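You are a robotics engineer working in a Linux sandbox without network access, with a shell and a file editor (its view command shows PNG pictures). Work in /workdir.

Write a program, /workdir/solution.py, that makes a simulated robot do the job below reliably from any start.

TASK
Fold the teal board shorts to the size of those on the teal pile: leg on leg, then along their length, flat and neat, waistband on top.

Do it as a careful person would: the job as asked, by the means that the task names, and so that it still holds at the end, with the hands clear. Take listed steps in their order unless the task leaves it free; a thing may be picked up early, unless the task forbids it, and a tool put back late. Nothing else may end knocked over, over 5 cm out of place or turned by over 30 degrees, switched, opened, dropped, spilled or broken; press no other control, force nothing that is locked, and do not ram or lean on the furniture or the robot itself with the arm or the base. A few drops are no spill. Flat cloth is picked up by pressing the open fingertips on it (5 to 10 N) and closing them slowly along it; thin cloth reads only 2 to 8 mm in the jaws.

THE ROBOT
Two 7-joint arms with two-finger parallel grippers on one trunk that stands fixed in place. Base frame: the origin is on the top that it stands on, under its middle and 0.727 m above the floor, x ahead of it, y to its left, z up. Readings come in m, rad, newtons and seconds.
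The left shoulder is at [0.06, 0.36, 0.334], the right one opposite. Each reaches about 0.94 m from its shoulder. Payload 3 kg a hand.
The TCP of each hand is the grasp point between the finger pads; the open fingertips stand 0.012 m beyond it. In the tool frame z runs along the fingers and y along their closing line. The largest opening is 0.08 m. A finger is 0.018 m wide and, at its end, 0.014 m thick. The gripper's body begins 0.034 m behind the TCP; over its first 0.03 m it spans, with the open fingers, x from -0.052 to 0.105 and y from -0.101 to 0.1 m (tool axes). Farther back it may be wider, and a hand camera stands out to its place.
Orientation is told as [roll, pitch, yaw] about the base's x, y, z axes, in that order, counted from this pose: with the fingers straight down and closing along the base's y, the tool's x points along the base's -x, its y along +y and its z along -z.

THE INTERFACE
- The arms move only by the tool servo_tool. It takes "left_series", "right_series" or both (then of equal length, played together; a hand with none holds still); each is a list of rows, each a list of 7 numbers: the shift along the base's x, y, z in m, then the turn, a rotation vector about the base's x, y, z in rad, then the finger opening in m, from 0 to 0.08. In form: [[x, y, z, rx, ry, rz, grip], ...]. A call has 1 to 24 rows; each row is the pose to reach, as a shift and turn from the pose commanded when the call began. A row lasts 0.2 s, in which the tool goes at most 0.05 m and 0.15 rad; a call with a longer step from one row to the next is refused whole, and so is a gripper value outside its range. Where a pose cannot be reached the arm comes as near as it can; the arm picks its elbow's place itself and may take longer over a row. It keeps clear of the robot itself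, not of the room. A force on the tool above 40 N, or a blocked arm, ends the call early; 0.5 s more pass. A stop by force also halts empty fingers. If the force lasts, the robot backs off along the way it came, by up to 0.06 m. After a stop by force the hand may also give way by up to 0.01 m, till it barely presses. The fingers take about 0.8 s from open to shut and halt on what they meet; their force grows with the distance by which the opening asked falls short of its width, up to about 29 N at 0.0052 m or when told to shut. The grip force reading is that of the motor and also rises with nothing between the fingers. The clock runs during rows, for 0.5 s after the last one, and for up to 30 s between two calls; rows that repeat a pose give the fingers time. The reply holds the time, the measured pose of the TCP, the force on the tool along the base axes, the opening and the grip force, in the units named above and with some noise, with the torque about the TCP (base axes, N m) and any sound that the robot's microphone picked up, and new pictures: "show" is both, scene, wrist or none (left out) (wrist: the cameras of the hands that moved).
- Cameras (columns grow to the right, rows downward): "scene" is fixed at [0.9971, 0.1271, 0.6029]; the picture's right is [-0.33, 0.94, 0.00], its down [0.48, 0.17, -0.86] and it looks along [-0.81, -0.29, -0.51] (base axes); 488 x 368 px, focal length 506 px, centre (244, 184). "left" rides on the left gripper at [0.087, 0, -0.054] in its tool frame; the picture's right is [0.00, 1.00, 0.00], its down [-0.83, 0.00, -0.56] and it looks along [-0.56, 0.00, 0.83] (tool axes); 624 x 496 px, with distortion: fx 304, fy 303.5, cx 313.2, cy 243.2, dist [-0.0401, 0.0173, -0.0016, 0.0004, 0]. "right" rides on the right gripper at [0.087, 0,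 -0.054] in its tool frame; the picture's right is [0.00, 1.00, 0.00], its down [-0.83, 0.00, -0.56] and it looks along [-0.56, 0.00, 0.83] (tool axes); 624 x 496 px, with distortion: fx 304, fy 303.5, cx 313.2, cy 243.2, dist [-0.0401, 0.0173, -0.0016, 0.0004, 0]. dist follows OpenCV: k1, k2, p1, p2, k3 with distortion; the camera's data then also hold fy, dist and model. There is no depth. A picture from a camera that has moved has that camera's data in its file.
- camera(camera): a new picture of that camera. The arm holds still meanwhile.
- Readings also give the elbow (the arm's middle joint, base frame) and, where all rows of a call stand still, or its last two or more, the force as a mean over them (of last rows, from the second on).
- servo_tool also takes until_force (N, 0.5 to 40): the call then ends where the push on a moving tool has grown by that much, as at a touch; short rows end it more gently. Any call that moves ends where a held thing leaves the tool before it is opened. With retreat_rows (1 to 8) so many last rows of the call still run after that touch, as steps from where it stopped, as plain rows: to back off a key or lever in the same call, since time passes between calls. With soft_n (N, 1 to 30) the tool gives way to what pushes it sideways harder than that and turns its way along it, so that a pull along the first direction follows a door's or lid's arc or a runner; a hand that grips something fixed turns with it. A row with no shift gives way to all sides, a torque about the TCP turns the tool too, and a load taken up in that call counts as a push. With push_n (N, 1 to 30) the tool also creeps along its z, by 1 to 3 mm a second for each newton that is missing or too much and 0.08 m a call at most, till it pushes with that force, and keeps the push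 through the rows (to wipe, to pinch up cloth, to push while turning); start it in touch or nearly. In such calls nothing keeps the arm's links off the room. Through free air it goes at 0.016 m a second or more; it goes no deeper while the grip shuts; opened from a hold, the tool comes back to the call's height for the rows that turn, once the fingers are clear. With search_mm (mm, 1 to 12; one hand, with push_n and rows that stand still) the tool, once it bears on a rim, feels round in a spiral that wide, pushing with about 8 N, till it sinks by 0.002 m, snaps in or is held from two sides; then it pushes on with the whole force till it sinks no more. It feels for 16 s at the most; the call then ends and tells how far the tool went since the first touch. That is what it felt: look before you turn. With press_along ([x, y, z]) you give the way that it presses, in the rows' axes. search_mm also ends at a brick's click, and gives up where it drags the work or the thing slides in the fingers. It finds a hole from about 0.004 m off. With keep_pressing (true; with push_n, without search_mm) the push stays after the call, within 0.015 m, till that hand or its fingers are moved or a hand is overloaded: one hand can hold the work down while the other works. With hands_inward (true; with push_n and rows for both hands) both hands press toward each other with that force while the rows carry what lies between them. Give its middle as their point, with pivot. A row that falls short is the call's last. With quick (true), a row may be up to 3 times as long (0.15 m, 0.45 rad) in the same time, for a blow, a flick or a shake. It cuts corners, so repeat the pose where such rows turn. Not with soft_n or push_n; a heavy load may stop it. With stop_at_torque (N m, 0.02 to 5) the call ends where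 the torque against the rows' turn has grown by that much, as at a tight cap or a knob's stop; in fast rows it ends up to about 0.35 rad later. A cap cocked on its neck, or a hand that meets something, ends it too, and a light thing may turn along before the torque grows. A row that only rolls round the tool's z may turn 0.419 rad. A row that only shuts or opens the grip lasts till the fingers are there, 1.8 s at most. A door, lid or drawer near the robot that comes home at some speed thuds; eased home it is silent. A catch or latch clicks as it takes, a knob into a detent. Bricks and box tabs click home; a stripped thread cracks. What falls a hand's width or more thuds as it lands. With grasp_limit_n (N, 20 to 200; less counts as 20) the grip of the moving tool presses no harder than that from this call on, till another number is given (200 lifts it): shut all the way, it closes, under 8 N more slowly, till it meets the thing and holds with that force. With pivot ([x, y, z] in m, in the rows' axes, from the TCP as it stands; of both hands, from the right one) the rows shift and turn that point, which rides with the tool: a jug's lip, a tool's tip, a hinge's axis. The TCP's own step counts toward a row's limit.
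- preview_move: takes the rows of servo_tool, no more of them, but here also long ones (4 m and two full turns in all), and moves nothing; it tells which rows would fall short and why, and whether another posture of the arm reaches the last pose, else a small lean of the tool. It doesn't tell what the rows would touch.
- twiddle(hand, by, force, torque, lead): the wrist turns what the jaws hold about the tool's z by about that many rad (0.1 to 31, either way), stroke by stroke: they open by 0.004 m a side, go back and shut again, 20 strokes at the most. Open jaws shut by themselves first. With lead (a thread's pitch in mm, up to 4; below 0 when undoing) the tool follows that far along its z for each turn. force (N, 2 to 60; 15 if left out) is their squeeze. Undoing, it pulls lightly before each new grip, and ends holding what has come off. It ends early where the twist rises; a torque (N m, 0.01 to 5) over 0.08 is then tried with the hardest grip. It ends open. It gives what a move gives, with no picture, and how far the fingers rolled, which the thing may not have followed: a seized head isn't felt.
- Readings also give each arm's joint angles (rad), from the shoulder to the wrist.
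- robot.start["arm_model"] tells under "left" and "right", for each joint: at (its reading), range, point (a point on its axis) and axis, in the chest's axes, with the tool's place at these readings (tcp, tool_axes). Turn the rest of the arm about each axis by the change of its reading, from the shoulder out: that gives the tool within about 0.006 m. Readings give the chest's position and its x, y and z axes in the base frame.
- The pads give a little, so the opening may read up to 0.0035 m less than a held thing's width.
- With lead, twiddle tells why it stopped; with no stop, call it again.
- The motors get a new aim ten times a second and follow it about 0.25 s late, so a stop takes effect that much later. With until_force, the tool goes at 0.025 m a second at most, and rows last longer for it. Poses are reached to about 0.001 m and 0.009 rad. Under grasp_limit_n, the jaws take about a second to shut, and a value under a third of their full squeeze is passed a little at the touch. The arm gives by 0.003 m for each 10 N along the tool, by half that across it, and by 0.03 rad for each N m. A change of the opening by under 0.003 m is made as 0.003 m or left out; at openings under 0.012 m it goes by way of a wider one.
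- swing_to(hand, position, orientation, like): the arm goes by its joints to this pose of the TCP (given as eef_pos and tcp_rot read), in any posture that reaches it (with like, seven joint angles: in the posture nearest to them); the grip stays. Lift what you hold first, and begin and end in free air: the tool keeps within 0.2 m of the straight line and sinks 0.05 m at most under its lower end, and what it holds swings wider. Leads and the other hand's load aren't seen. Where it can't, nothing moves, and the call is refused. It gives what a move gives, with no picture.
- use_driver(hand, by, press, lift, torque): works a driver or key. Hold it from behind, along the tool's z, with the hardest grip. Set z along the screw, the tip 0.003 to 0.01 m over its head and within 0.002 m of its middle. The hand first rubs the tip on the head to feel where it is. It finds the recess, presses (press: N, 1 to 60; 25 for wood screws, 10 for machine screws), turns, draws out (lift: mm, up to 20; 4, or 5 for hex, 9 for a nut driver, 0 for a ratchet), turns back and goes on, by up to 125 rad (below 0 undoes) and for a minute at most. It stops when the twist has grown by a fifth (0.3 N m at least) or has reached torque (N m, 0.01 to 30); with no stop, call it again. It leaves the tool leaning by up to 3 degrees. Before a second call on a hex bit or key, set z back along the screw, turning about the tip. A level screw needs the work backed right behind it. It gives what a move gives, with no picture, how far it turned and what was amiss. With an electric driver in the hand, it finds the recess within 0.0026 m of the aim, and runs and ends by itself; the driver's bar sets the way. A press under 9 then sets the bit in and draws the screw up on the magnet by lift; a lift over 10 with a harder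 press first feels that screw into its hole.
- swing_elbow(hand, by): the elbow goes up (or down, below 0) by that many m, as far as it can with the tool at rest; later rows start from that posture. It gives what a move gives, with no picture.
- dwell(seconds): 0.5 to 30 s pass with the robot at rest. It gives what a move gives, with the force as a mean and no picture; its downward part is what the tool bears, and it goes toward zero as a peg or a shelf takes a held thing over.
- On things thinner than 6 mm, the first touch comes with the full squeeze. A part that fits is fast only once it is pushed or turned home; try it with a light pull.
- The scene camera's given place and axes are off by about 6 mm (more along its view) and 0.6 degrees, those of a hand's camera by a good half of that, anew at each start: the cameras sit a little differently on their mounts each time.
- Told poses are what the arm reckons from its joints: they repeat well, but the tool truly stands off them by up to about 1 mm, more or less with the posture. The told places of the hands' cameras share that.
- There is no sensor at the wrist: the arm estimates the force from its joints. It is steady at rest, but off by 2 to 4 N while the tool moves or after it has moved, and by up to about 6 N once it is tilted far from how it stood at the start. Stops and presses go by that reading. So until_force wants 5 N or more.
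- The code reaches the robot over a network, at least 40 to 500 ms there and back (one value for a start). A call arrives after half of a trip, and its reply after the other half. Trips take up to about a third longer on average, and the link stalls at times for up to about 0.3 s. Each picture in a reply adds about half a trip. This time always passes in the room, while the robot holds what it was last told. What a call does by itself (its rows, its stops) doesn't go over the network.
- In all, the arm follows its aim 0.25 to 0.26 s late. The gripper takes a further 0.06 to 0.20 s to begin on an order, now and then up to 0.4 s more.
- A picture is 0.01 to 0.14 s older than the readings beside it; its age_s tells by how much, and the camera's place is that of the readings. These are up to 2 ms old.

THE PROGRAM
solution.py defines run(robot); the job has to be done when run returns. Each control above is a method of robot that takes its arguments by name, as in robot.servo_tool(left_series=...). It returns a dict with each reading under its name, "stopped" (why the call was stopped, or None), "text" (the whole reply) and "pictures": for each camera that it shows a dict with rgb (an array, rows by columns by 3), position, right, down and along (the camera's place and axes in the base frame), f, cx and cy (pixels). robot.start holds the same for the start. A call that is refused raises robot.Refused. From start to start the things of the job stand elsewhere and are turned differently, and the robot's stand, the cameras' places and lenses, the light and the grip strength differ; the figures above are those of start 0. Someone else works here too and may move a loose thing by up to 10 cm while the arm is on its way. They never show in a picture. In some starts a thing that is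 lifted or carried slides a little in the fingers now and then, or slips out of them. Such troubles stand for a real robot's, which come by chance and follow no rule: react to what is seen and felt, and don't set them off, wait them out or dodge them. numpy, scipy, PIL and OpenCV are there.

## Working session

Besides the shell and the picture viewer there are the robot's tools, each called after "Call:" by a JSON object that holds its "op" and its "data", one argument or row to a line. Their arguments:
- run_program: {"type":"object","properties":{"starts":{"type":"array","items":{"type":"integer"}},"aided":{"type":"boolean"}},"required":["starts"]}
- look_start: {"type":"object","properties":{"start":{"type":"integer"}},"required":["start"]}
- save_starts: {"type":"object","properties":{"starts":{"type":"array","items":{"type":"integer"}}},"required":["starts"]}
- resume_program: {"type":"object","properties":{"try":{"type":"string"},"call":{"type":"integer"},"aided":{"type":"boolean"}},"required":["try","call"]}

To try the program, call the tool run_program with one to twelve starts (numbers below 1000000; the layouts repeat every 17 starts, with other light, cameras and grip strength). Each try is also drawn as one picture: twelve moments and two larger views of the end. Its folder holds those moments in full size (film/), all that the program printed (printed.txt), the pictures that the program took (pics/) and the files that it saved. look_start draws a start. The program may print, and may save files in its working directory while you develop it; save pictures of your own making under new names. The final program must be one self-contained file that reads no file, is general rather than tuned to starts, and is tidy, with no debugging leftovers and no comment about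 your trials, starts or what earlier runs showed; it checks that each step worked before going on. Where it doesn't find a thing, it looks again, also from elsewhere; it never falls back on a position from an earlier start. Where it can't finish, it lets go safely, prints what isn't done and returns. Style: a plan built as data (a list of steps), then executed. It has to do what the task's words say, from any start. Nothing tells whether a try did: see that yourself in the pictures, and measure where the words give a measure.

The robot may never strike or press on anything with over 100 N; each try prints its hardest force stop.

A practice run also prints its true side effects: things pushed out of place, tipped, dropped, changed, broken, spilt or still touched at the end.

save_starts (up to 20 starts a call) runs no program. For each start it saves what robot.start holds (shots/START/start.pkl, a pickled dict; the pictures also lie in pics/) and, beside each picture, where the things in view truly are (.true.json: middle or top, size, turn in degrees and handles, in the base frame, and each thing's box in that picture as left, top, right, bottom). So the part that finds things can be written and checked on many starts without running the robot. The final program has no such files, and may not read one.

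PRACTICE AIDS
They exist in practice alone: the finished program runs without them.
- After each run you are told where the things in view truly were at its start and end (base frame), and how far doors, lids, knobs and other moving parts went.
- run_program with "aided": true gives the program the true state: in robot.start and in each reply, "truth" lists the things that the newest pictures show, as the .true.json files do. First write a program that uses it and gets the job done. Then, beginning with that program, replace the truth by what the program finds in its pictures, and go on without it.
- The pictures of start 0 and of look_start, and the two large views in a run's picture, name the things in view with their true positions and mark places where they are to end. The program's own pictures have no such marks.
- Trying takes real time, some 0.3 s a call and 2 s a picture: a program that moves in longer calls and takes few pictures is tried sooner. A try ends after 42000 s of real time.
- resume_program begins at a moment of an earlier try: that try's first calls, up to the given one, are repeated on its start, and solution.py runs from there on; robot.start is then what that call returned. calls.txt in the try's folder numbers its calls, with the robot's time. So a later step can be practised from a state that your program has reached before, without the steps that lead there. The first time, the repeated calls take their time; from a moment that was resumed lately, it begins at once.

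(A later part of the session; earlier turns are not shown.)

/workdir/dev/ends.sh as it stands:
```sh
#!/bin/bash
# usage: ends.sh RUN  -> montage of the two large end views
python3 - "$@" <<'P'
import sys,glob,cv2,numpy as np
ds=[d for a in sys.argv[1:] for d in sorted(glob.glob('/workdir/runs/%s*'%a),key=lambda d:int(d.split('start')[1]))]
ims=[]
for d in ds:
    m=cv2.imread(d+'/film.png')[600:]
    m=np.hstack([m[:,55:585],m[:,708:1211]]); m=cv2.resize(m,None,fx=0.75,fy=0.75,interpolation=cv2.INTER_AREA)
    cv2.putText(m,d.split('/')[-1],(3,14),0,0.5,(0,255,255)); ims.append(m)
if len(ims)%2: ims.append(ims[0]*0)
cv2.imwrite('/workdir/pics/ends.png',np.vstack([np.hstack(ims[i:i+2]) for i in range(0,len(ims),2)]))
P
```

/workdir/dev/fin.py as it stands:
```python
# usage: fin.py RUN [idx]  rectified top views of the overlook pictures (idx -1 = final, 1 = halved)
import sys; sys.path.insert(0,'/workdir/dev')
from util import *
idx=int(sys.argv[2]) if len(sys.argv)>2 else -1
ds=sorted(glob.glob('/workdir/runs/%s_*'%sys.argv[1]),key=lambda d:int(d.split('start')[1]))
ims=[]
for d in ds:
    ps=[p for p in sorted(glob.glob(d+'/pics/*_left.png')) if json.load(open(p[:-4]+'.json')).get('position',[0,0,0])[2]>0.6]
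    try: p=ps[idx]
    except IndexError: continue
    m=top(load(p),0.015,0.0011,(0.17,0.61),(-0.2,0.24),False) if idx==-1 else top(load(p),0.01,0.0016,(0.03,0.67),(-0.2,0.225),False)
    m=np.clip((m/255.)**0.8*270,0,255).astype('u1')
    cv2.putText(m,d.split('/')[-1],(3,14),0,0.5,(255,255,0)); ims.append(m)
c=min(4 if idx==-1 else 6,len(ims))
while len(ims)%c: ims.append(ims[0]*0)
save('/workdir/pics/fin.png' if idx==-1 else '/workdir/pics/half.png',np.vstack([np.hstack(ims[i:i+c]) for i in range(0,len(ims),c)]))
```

View /workdir/pics/fin.png

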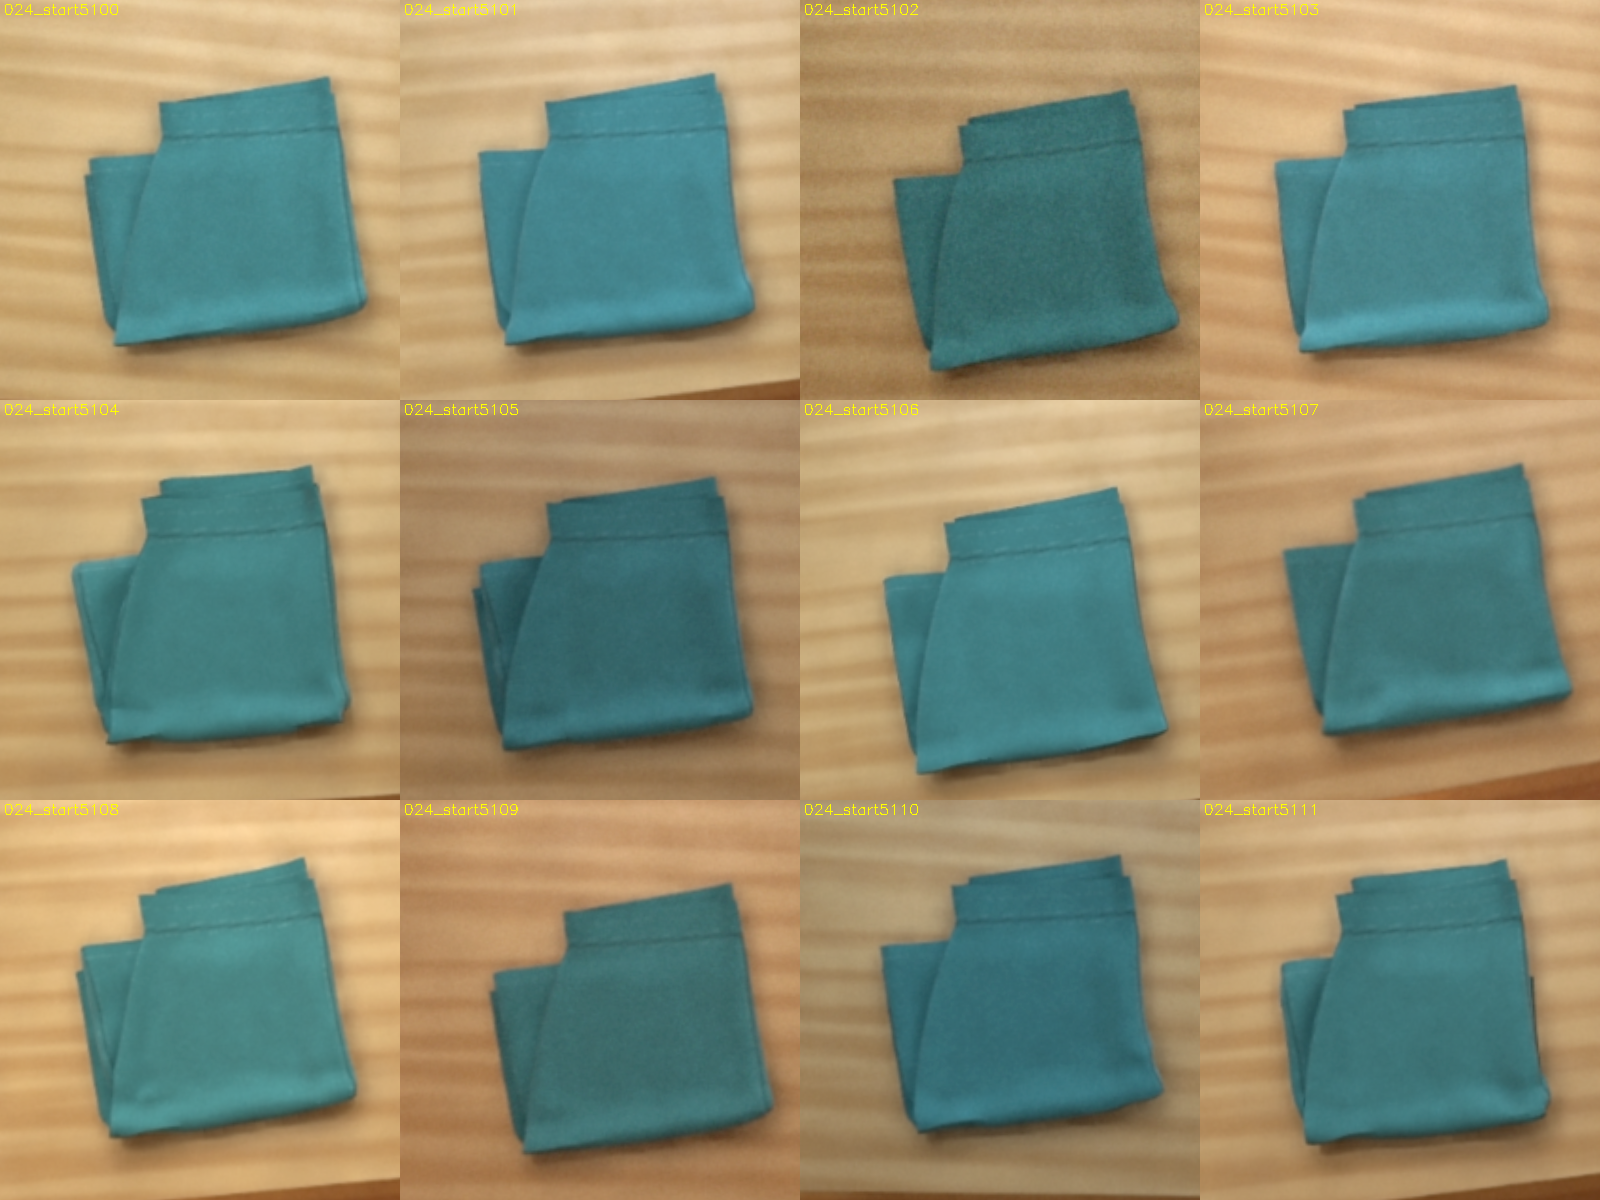

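View /workdir/pics/ends.png

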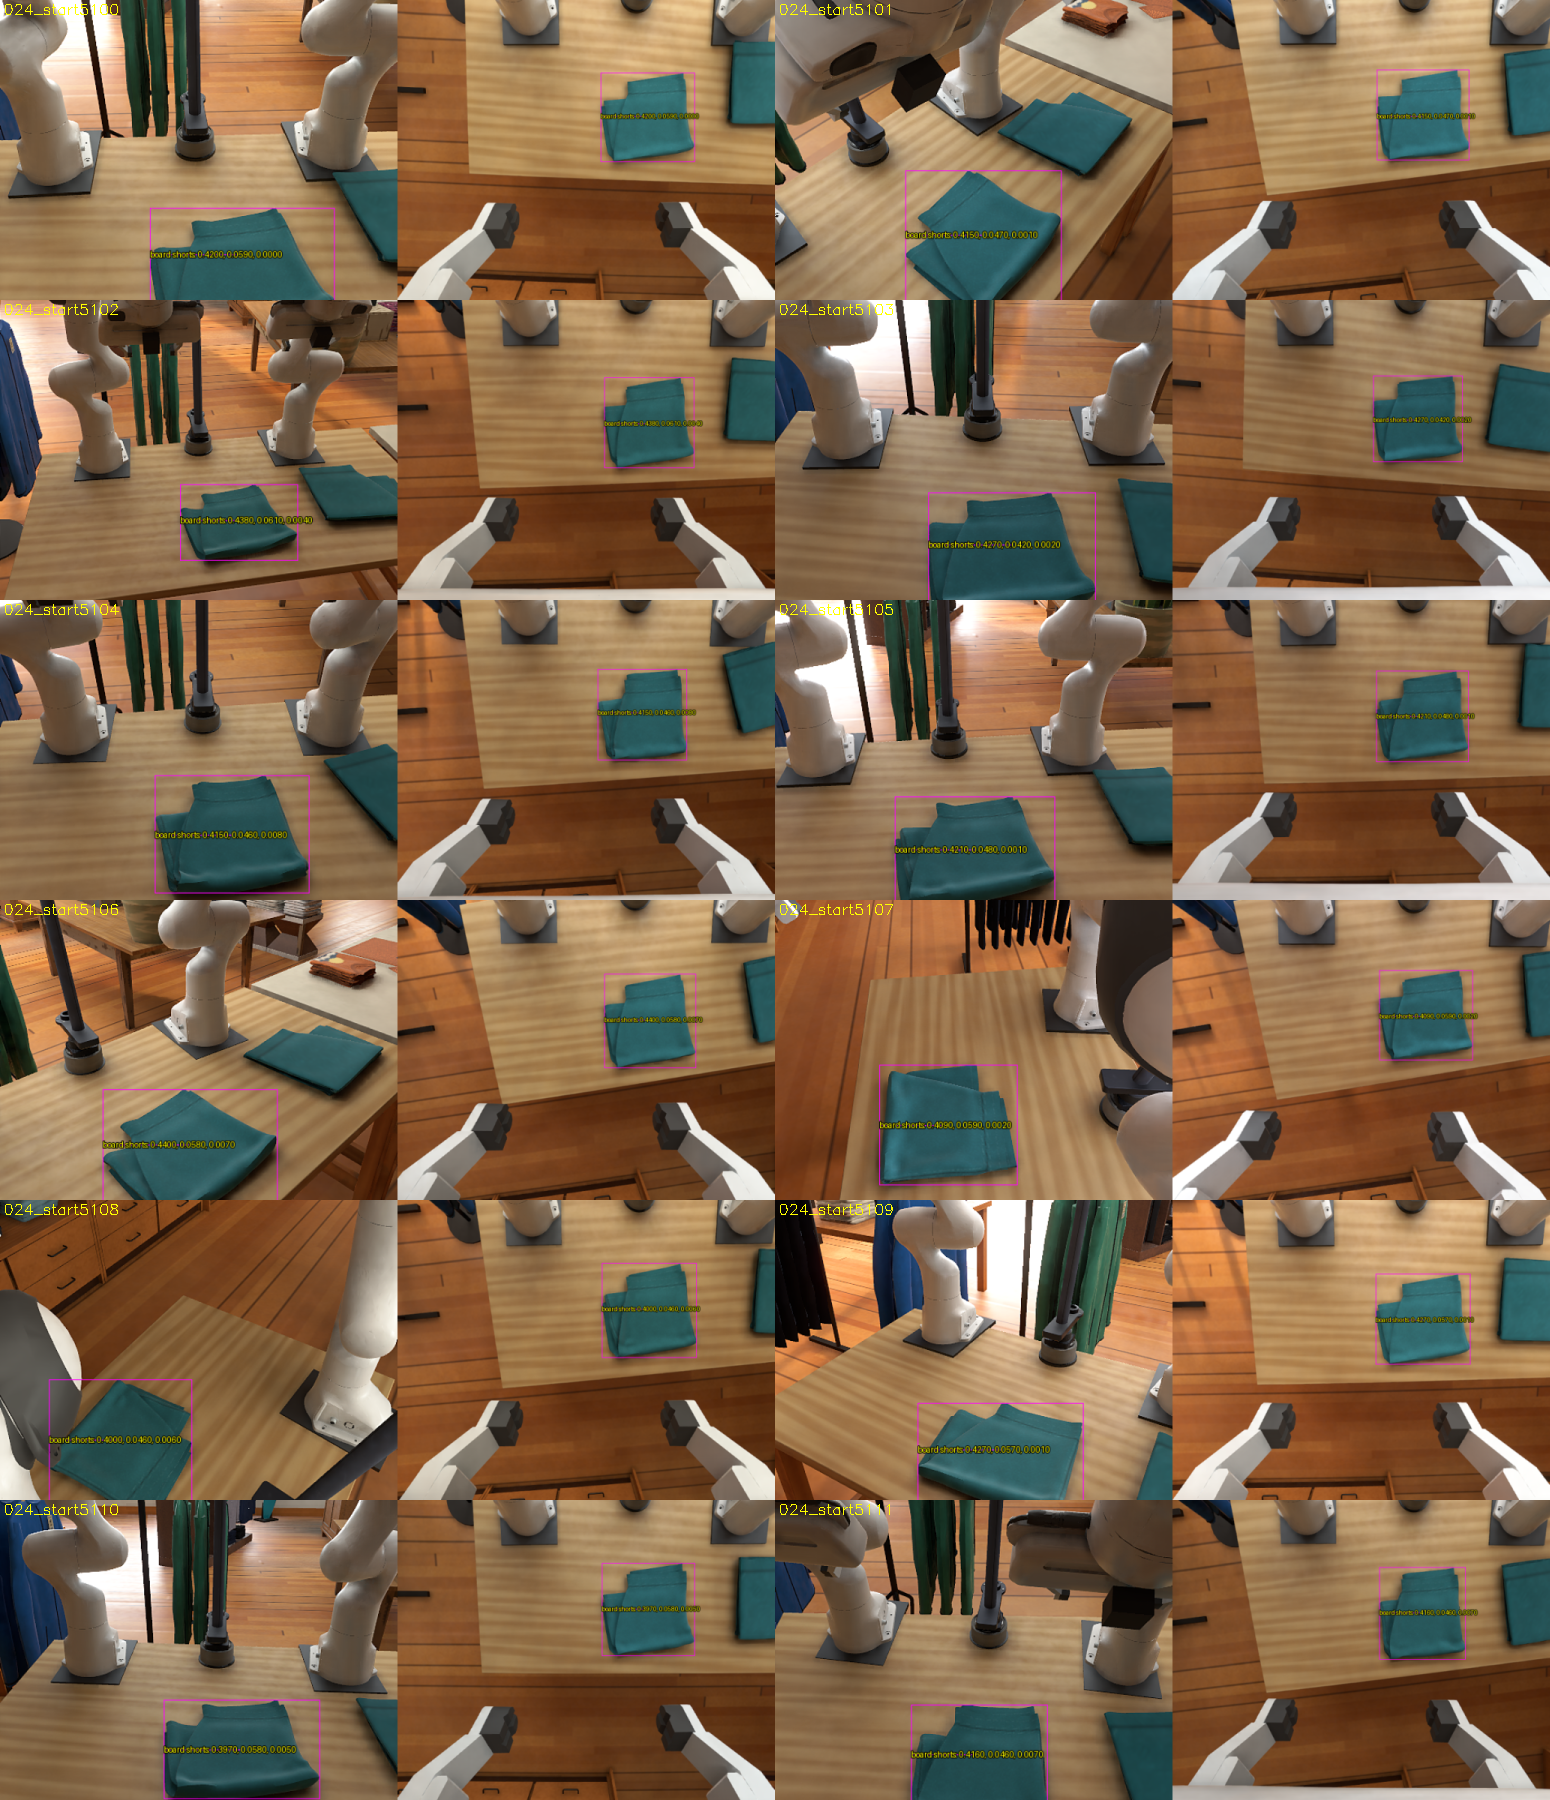

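Call:
{"op": "run_program", "data": {
  "starts": [5112,5113,5114,5115,5116,77123,123457,250001,404040,618033,777778,999331]
}}

```text
start 5112: the program ran to its end; ended at 106 s after 52 calls; force stops 0; side effects: none; picture: runs/025_start5112/film.png
truly, at the start (base frame, m): board shorts middle [0.346, -0.013, 0.001], its own corners (two of the hem, then the upper outer ends) [[0.599, -0.318, 0.005], [0.569, 0.315, 0.005], [0.096, 0.174, 0.005], [0.115, -0.219, 0.009]], the middle of its top edge [0.105, -0.024, 0.0], 100% lying open; folded board shorts middle [0.298, 0.483, 0.022], turned 99.0 degrees
truly, at the end (base frame, m): board shorts middle [0.437, 0.066, 0.007], its own corners (two of the hem, then the upper outer ends) [[0.394, -0.095, -0.001], [0.376, -0.103, 0.009], [0.288, -0.018, 0.001], [0.306, -0.029, 0.019]], the middle of its top edge [0.263, 0.152, 0.025], 31% lying open
folded to 0.287 x 0.291 m; the pile measures 0.282 x 0.308 m

start 5113: the program ran to its end; ended at 110 s after 54 calls; force stops 0; side effects: none; picture: runs/025_start5113/film.png
truly, at the start (base frame, m): board shorts middle [0.345, 0.043, 0.0], its own corners (two of the hem, then the upper outer ends) [[0.622, -0.242, 0.003], [0.542, 0.387, 0.003], [0.081, 0.209, 0.004], [0.131, -0.181, 0.008]], the middle of its top edge [0.106, 0.012, -0.001], 100% lying open; folded board shorts middle [0.286, 0.52, 0.021], turned 100.0 degrees; folded board shorts middle [0.291, 0.533, 0.004], turned 97.0 degrees
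truly, at the end (base frame, m): board shorts middle [0.442, 0.054, 0.006], its own corners (two of the hem, then the upper outer ends) [[0.405, -0.112, -0.002], [0.379, -0.105, 0.015], [0.294, -0.031, -0.001], [0.305, -0.04, 0.014]], the middle of its top edge [0.265, 0.147, 0.016], 31% lying open
folded to 0.282 x 0.286 m; the pile measures 0.284 x 0.305 m

start 5114: the program ran to its end; ended at 107 s after 54 calls; force stops 0; side effects: none; picture: runs/025_start5114/film.png
truly, at the start (base frame, m): board shorts middle [0.345, -0.002, 0.002], its own corners (two of the hem, then the upper outer ends) [[0.606, -0.302, 0.006], [0.56, 0.331, 0.006], [0.09, 0.178, 0.007], [0.119, -0.214, 0.011]], the middle of its top edge [0.104, -0.02, 0.001], 100% lying open; folded board shorts middle [0.306, 0.494, 0.024], turned 95.0 degrees; folded board shorts middle [0.312, 0.508, 0.007], turned 92.0 degrees
truly, at the end (base frame, m): board shorts middle [0.435, 0.045, 0.009], its own corners (two of the hem, then the upper outer ends) [[0.403, -0.122, 0.001], [0.375, -0.112, 0.018], [0.29, -0.037, 0.002], [0.297, -0.045, 0.026]], the middle of its top edge [0.254, 0.139, 0.013], 32% lying open
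folded to 0.284 x 0.291 m; the pile measures 0.281 x 0.309 m

start 5115: the program ran to its end; ended at 100 s after 54 calls; force stops 0; side effects: none; picture: runs/025_start5115/film.png
truly, at the start (base frame, m): board shorts middle [0.345, -0.017, -0.003], its own corners (two of the hem, then the upper outer ends) [[0.583, -0.334, 0.001], [0.584, 0.3, 0.001], [0.104, 0.182, 0.001], [0.104, -0.211, 0.005]], the middle of its top edge [0.103, -0.016, -0.004], 100% lying open
truly, at the end (base frame, m): board shorts middle [0.436, 0.046, 0.004], its own corners (two of the hem, then the upper outer ends) [[0.403, -0.12, -0.004], [0.376, -0.112, 0.012], [0.289, -0.036, -0.004], [0.301, -0.048, 0.019]], the middle of its top edge [0.257, 0.135, 0.015], 31% lying open
folded to 0.284 x 0.286 m; the pile measures 0.278 x 0.304 m

start 5116: the program ran to its end; ended at 110 s after 54 calls; force stops 0; side effects: none; picture: runs/025_start5116/film.png
truly, at the start (base frame, m): board shorts middle [0.315, -0.014, -0.007], its own corners (two of the hem, then the upper outer ends) [[0.548, -0.335, -0.003], [0.559, 0.299, -0.003], [0.077, 0.189, -0.003], [0.071, -0.204, 0.001]], the middle of its top edge [0.074, -0.009, -0.008], 100% lying open; folded board shorts middle [0.288, 0.477, 0.015], turned 94.0 degrees; folded board shorts middle [0.294, 0.487, -0.002], turned 92.0 degrees
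truly, at the end (base frame, m): board shorts middle [0.401, 0.053, 0.0], its own corners (two of the hem, then the upper outer ends) [[0.346, -0.116, -0.008], [0.327, -0.115, 0.001], [0.264, -0.03, -0.007], [0.264, -0.033, 0.011]], the middle of its top edge [0.233, 0.156, 0.002], 31% lying open
folded to 0.274 x 0.291 m; the pile measures 0.276 x 0.305 m

start 77123: the program ran to its end; ended at 108 s after 54 calls; force stops 0; side effects: none; picture: runs/025_start77123/film.png
truly, at the start (base frame, m): board shorts middle [0.323, -0.025, 0.0], its own corners (two of the hem, then the upper outer ends) [[0.601, -0.308, 0.004], [0.517, 0.321, 0.004], [0.057, 0.14, 0.005], [0.11, -0.25, 0.008]], the middle of its top edge [0.083, -0.057, -0.001], 100% lying open; folded board shorts middle [0.343, 0.481, 0.022], turned 101.0 degrees
truly, at the end (base frame, m): board shorts middle [0.411, 0.045, 0.007], its own corners (two of the hem, then the upper outer ends) [[0.377, -0.131, -0.001], [0.349, -0.113, 0.014], [0.265, -0.03, 0.0], [0.272, -0.035, 0.028]], the middle of its top edge [0.237, 0.15, 0.007], 32% lying open
folded to 0.283 x 0.303 m; the pile measures 0.283 x 0.309 m

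start 123457: the program ran to its end; ended at 105 s after 54 calls; force stops 0; side effects: none; picture: runs/025_start123457/film.png
truly, at the start (base frame, m): board shorts middle [0.339, -0.033, -0.005], its own corners (two of the hem, then the upper outer ends) [[0.55, -0.369, -0.001], [0.602, 0.263, -0.001], [0.115, 0.185, -0.001], [0.083, -0.207, 0.003]], the middle of its top edge [0.098, -0.013, -0.006], 100% lying open; folded board shorts middle [0.384, 0.448, 0.016], turned 83.0 degrees; folded board shorts middle [0.393, 0.457, 0.0], turned 81.0 degrees
truly, at the end (base frame, m): board shorts middle [0.422, 0.033, 0.002], its own corners (two of the hem, then the upper outer ends) [[0.357, -0.129, -0.006], [0.34, -0.128, 0.008], [0.279, -0.043, -0.005], [0.289, -0.051, 0.01]], the middle of its top edge [0.261, 0.139, 0.01], 30% lying open
folded to 0.276 x 0.289 m; the pile measures 0.280 x 0.306 m

start 250001: the program ran to its end; ended at 107 s after 53 calls; force stops 0; side effects: none; picture: runs/025_start250001/film.png
truly, at the start (base frame, m): board shorts middle [0.315, -0.014, -0.004], its own corners (two of the hem, then the upper outer ends) [[0.548, -0.335, 0.0], [0.559, 0.299, 0.0], [0.077, 0.189, 0.001], [0.071, -0.204, 0.004]], the middle of its top edge [0.074, -0.009, -0.005], 100% lying open
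truly, at the end (base frame, m): board shorts middle [0.399, 0.049, 0.004], its own corners (two of the hem, then the upper outer ends) [[0.36, -0.123, -0.005], [0.323, -0.107, 0.007], [0.256, -0.027, -0.005], [0.263, -0.033, 0.023]], the middle of its top edge [0.228, 0.151, 0.005], 31% lying open
folded to 0.276 x 0.293 m; the pile measures 0.275 x 0.305 m

start 404040: the program ran to its end; ended at 104 s after 54 calls; force stops 0; side effects: none; picture: runs/025_start404040/film.png
truly, at the start (base frame, m): board shorts middle [0.327, -0.022, -0.001], its own corners (two of the hem, then the upper outer ends) [[0.604, -0.306, 0.003], [0.523, 0.323, 0.003], [0.062, 0.144, 0.003], [0.113, -0.246, 0.007]], the middle of its top edge [0.087, -0.053, -0.002], 100% lying open
truly, at the end (base frame, m): board shorts middle [0.412, 0.044, 0.006], its own corners (two of the hem, then the upper outer ends) [[0.367, -0.124, -0.002], [0.331, -0.11, 0.011], [0.268, -0.03, -0.001], [0.274, -0.037, 0.023]], the middle of its top edge [0.245, 0.149, 0.009], 31% lying open
folded to 0.278 x 0.293 m; the pile measures 0.277 x 0.304 m

start 618033: the program ran to its end; ended at 127 s after 54 calls; force stops 0; side effects: none; picture: runs/025_start618033/film.png
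truly, at the start (base frame, m): board shorts middle [0.345, -0.017, -0.007], its own corners (two of the hem, then the upper outer ends) [[0.583, -0.334, -0.003], [0.584, 0.3, -0.003], [0.104, 0.182, -0.002], [0.104, -0.211, 0.002]], the middle of its top edge [0.103, -0.016, -0.008], 100% lying open; folded board shorts middle [0.405, 0.509, 0.015], turned 96.0 degrees; folded board shorts middle [0.41, 0.519, -0.002], turned 93.0 degrees
truly, at the end (base frame, m): board shorts middle [0.431, 0.052, 0.0], its own corners (two of the hem, then the upper outer ends) [[0.379, -0.115, -0.008], [0.36, -0.112, 0.001], [0.296, -0.037, -0.006], [0.297, -0.038, 0.013]], the middle of its top edge [0.259, 0.148, 0.002], 31% lying open
folded to 0.279 x 0.288 m; the pile measures 0.279 x 0.303 m

start 777778: the program ran to its end; ended at 96 s after 52 calls; force stops 0; side effects: none; picture: runs/025_start777778/film.png
truly, at the start (base frame, m): board shorts middle [0.323, -0.025, 0.001], its own corners (two of the hem, then the upper outer ends) [[0.601, -0.308, 0.005], [0.517, 0.321, 0.005], [0.057, 0.14, 0.006], [0.11, -0.25, 0.009]], the middle of its top edge [0.083, -0.057, 0.0], 100% lying open
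truly, at the end (base frame, m): board shorts middle [0.423, 0.056, 0.008], its own corners (two of the hem, then the upper outer ends) [[0.385, -0.113, 0.0], [0.364, -0.108, 0.012], [0.277, -0.03, 0.001], [0.279, -0.036, 0.017]], the middle of its top edge [0.243, 0.154, 0.011], 31% lying open
folded to 0.284 x 0.294 m; the pile measures 0.286 x 0.312 m

start 999331: the program ran to its end; ended at 112 s after 52 calls; force stops 0; side effects: none; picture: runs/025_start999331/film.png
truly, at the start (base frame, m): board shorts middle [0.339, -0.033, 0.002], its own corners (two of the hem, then the upper outer ends) [[0.55, -0.369, 0.006], [0.602, 0.263, 0.006], [0.115, 0.185, 0.006], [0.083, -0.207, 0.01]], the middle of its top edge [0.098, -0.013, 0.001], 100% lying open
truly, at the end (base frame, m): board shorts middle [0.423, 0.031, 0.009], its own corners (two of the hem, then the upper outer ends) [[0.383, -0.124, 0.0], [0.345, -0.132, 0.012], [0.28, -0.045, 0.002], [0.279, -0.044, 0.021]], the middle of its top edge [0.258, 0.145, 0.007], 30% lying open
folded to 0.280 x 0.290 m; the pile measures 0.287 x 0.312 m
```

```bash
cd /workdir && python3 dev/fin.py 025; sh dev/ends.sh 025; md5sum solution.py; cat runs/02[45]_*/printed.txt | sort | sed -n '1p;$p'; cat runs/02[45]_*/printed.txt | grep -vc '^folded'
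```

```text
0f169642aa99f45c0307d05e685fe527  solution.py
folded to 0.269 x 0.294 m; the pile measures 0.277 x 0.305 m
folded to 0.287 x 0.291 m; the pile measures 0.282 x 0.308 m
0
```

View /workdir/pics/fin.png

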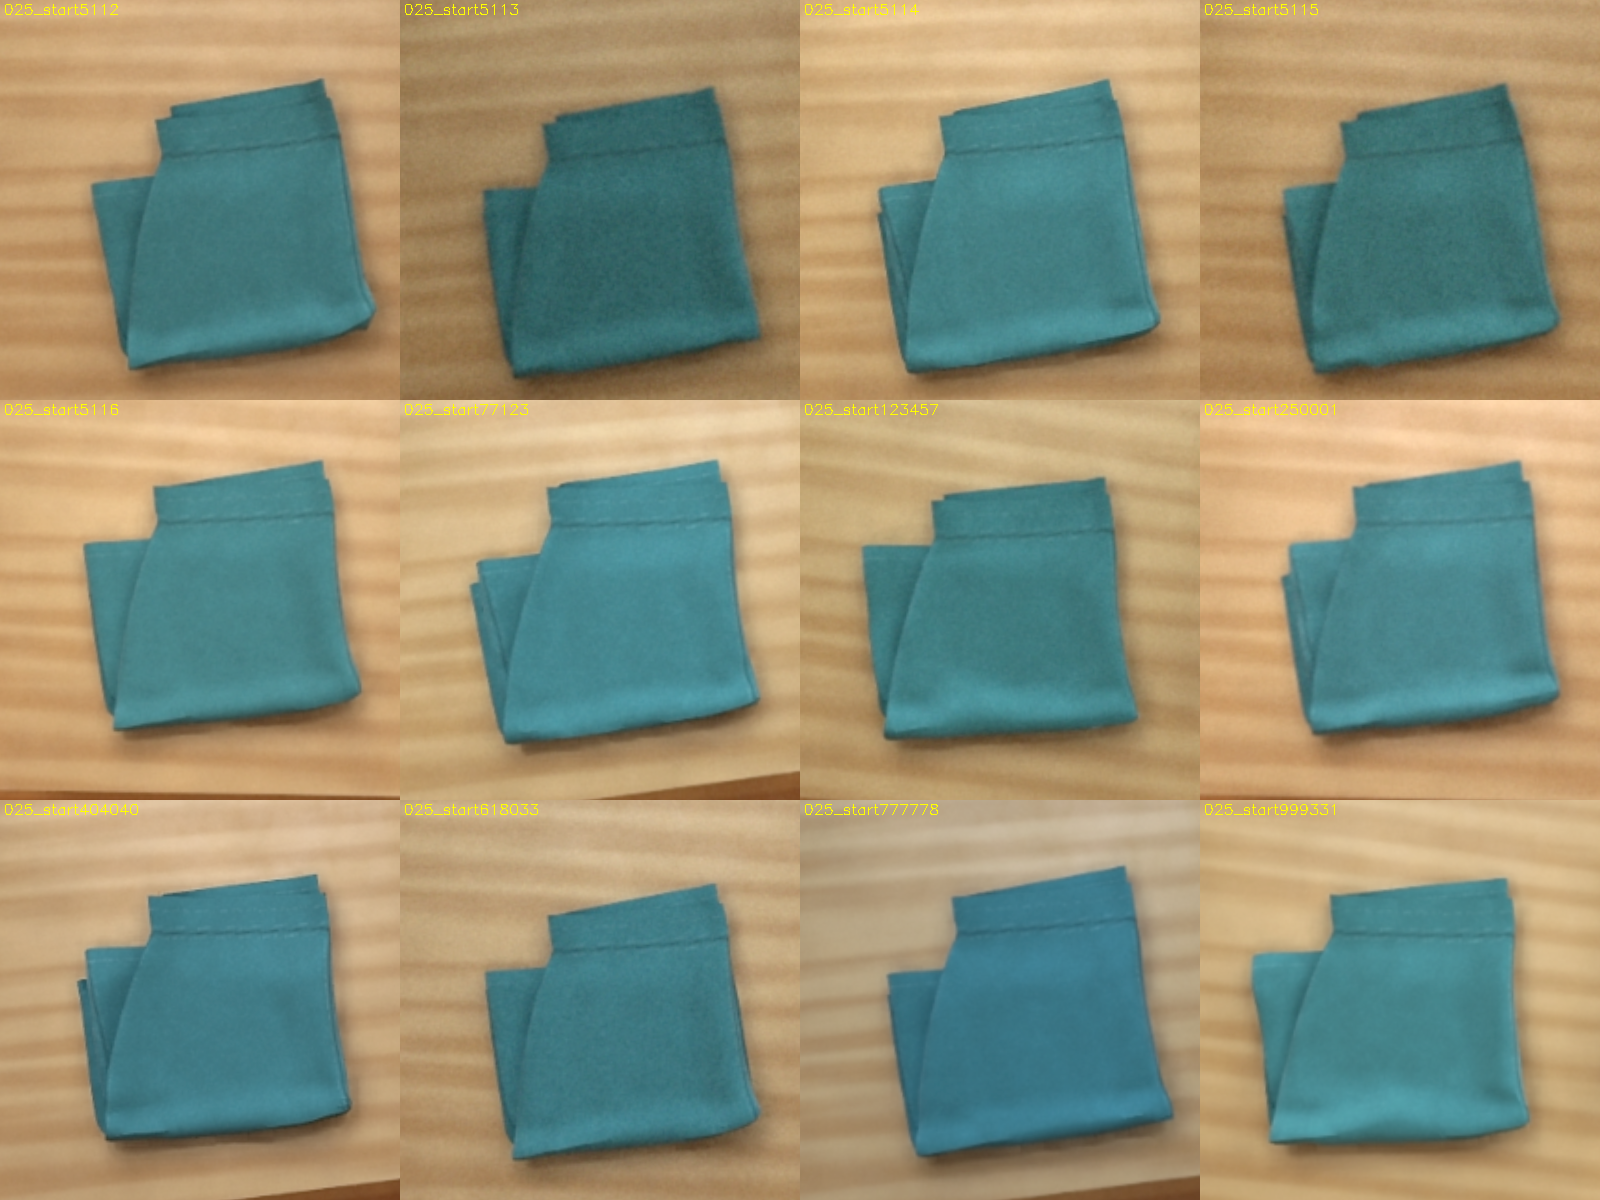

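View /workdir/pics/ends.png

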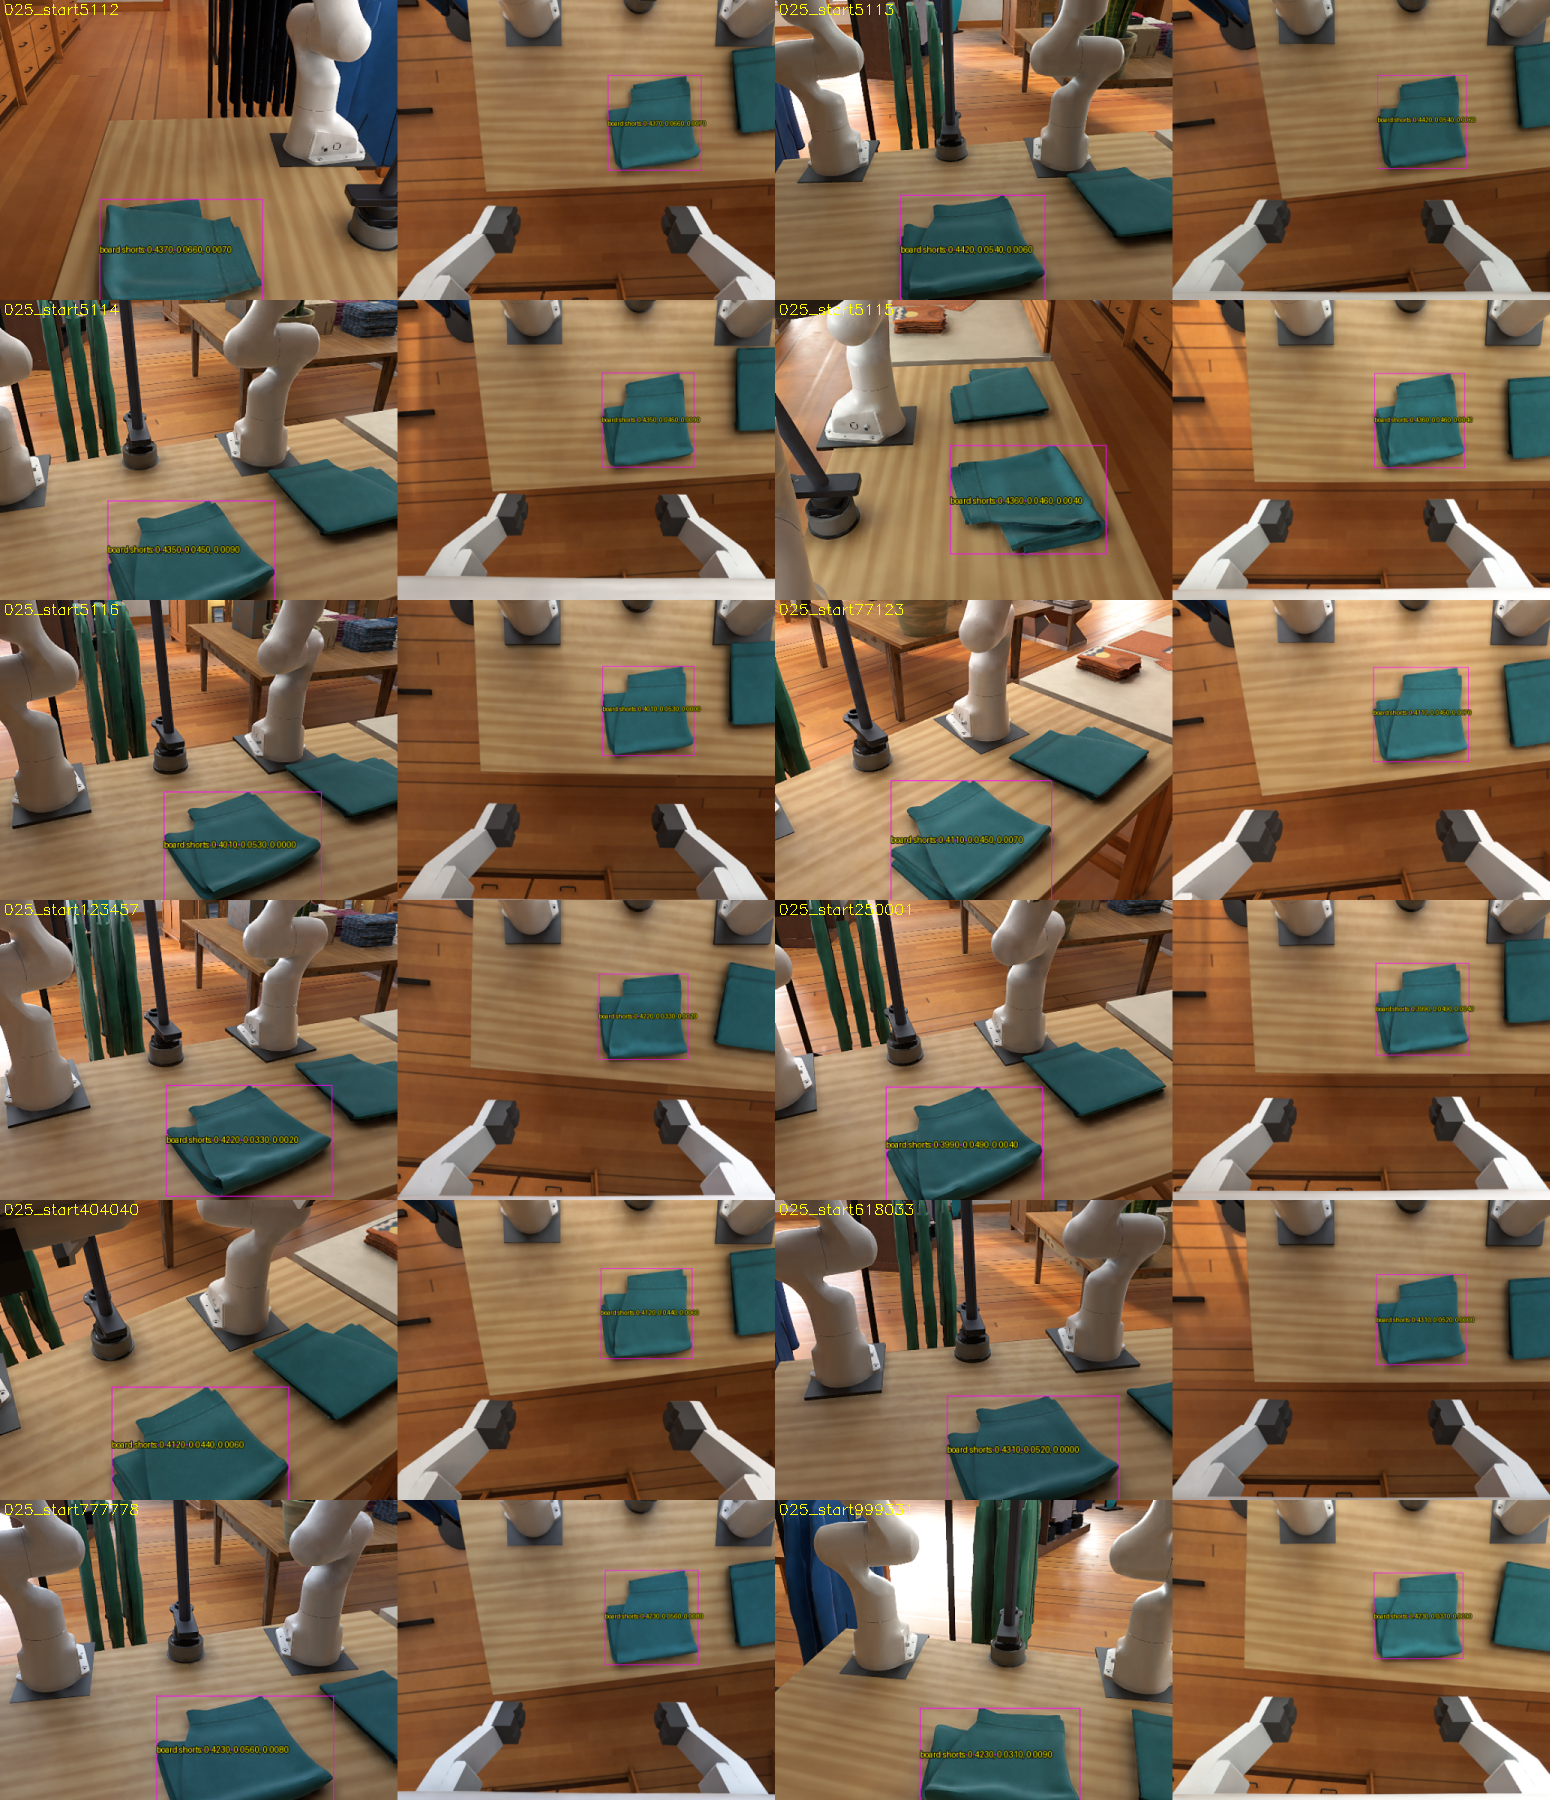

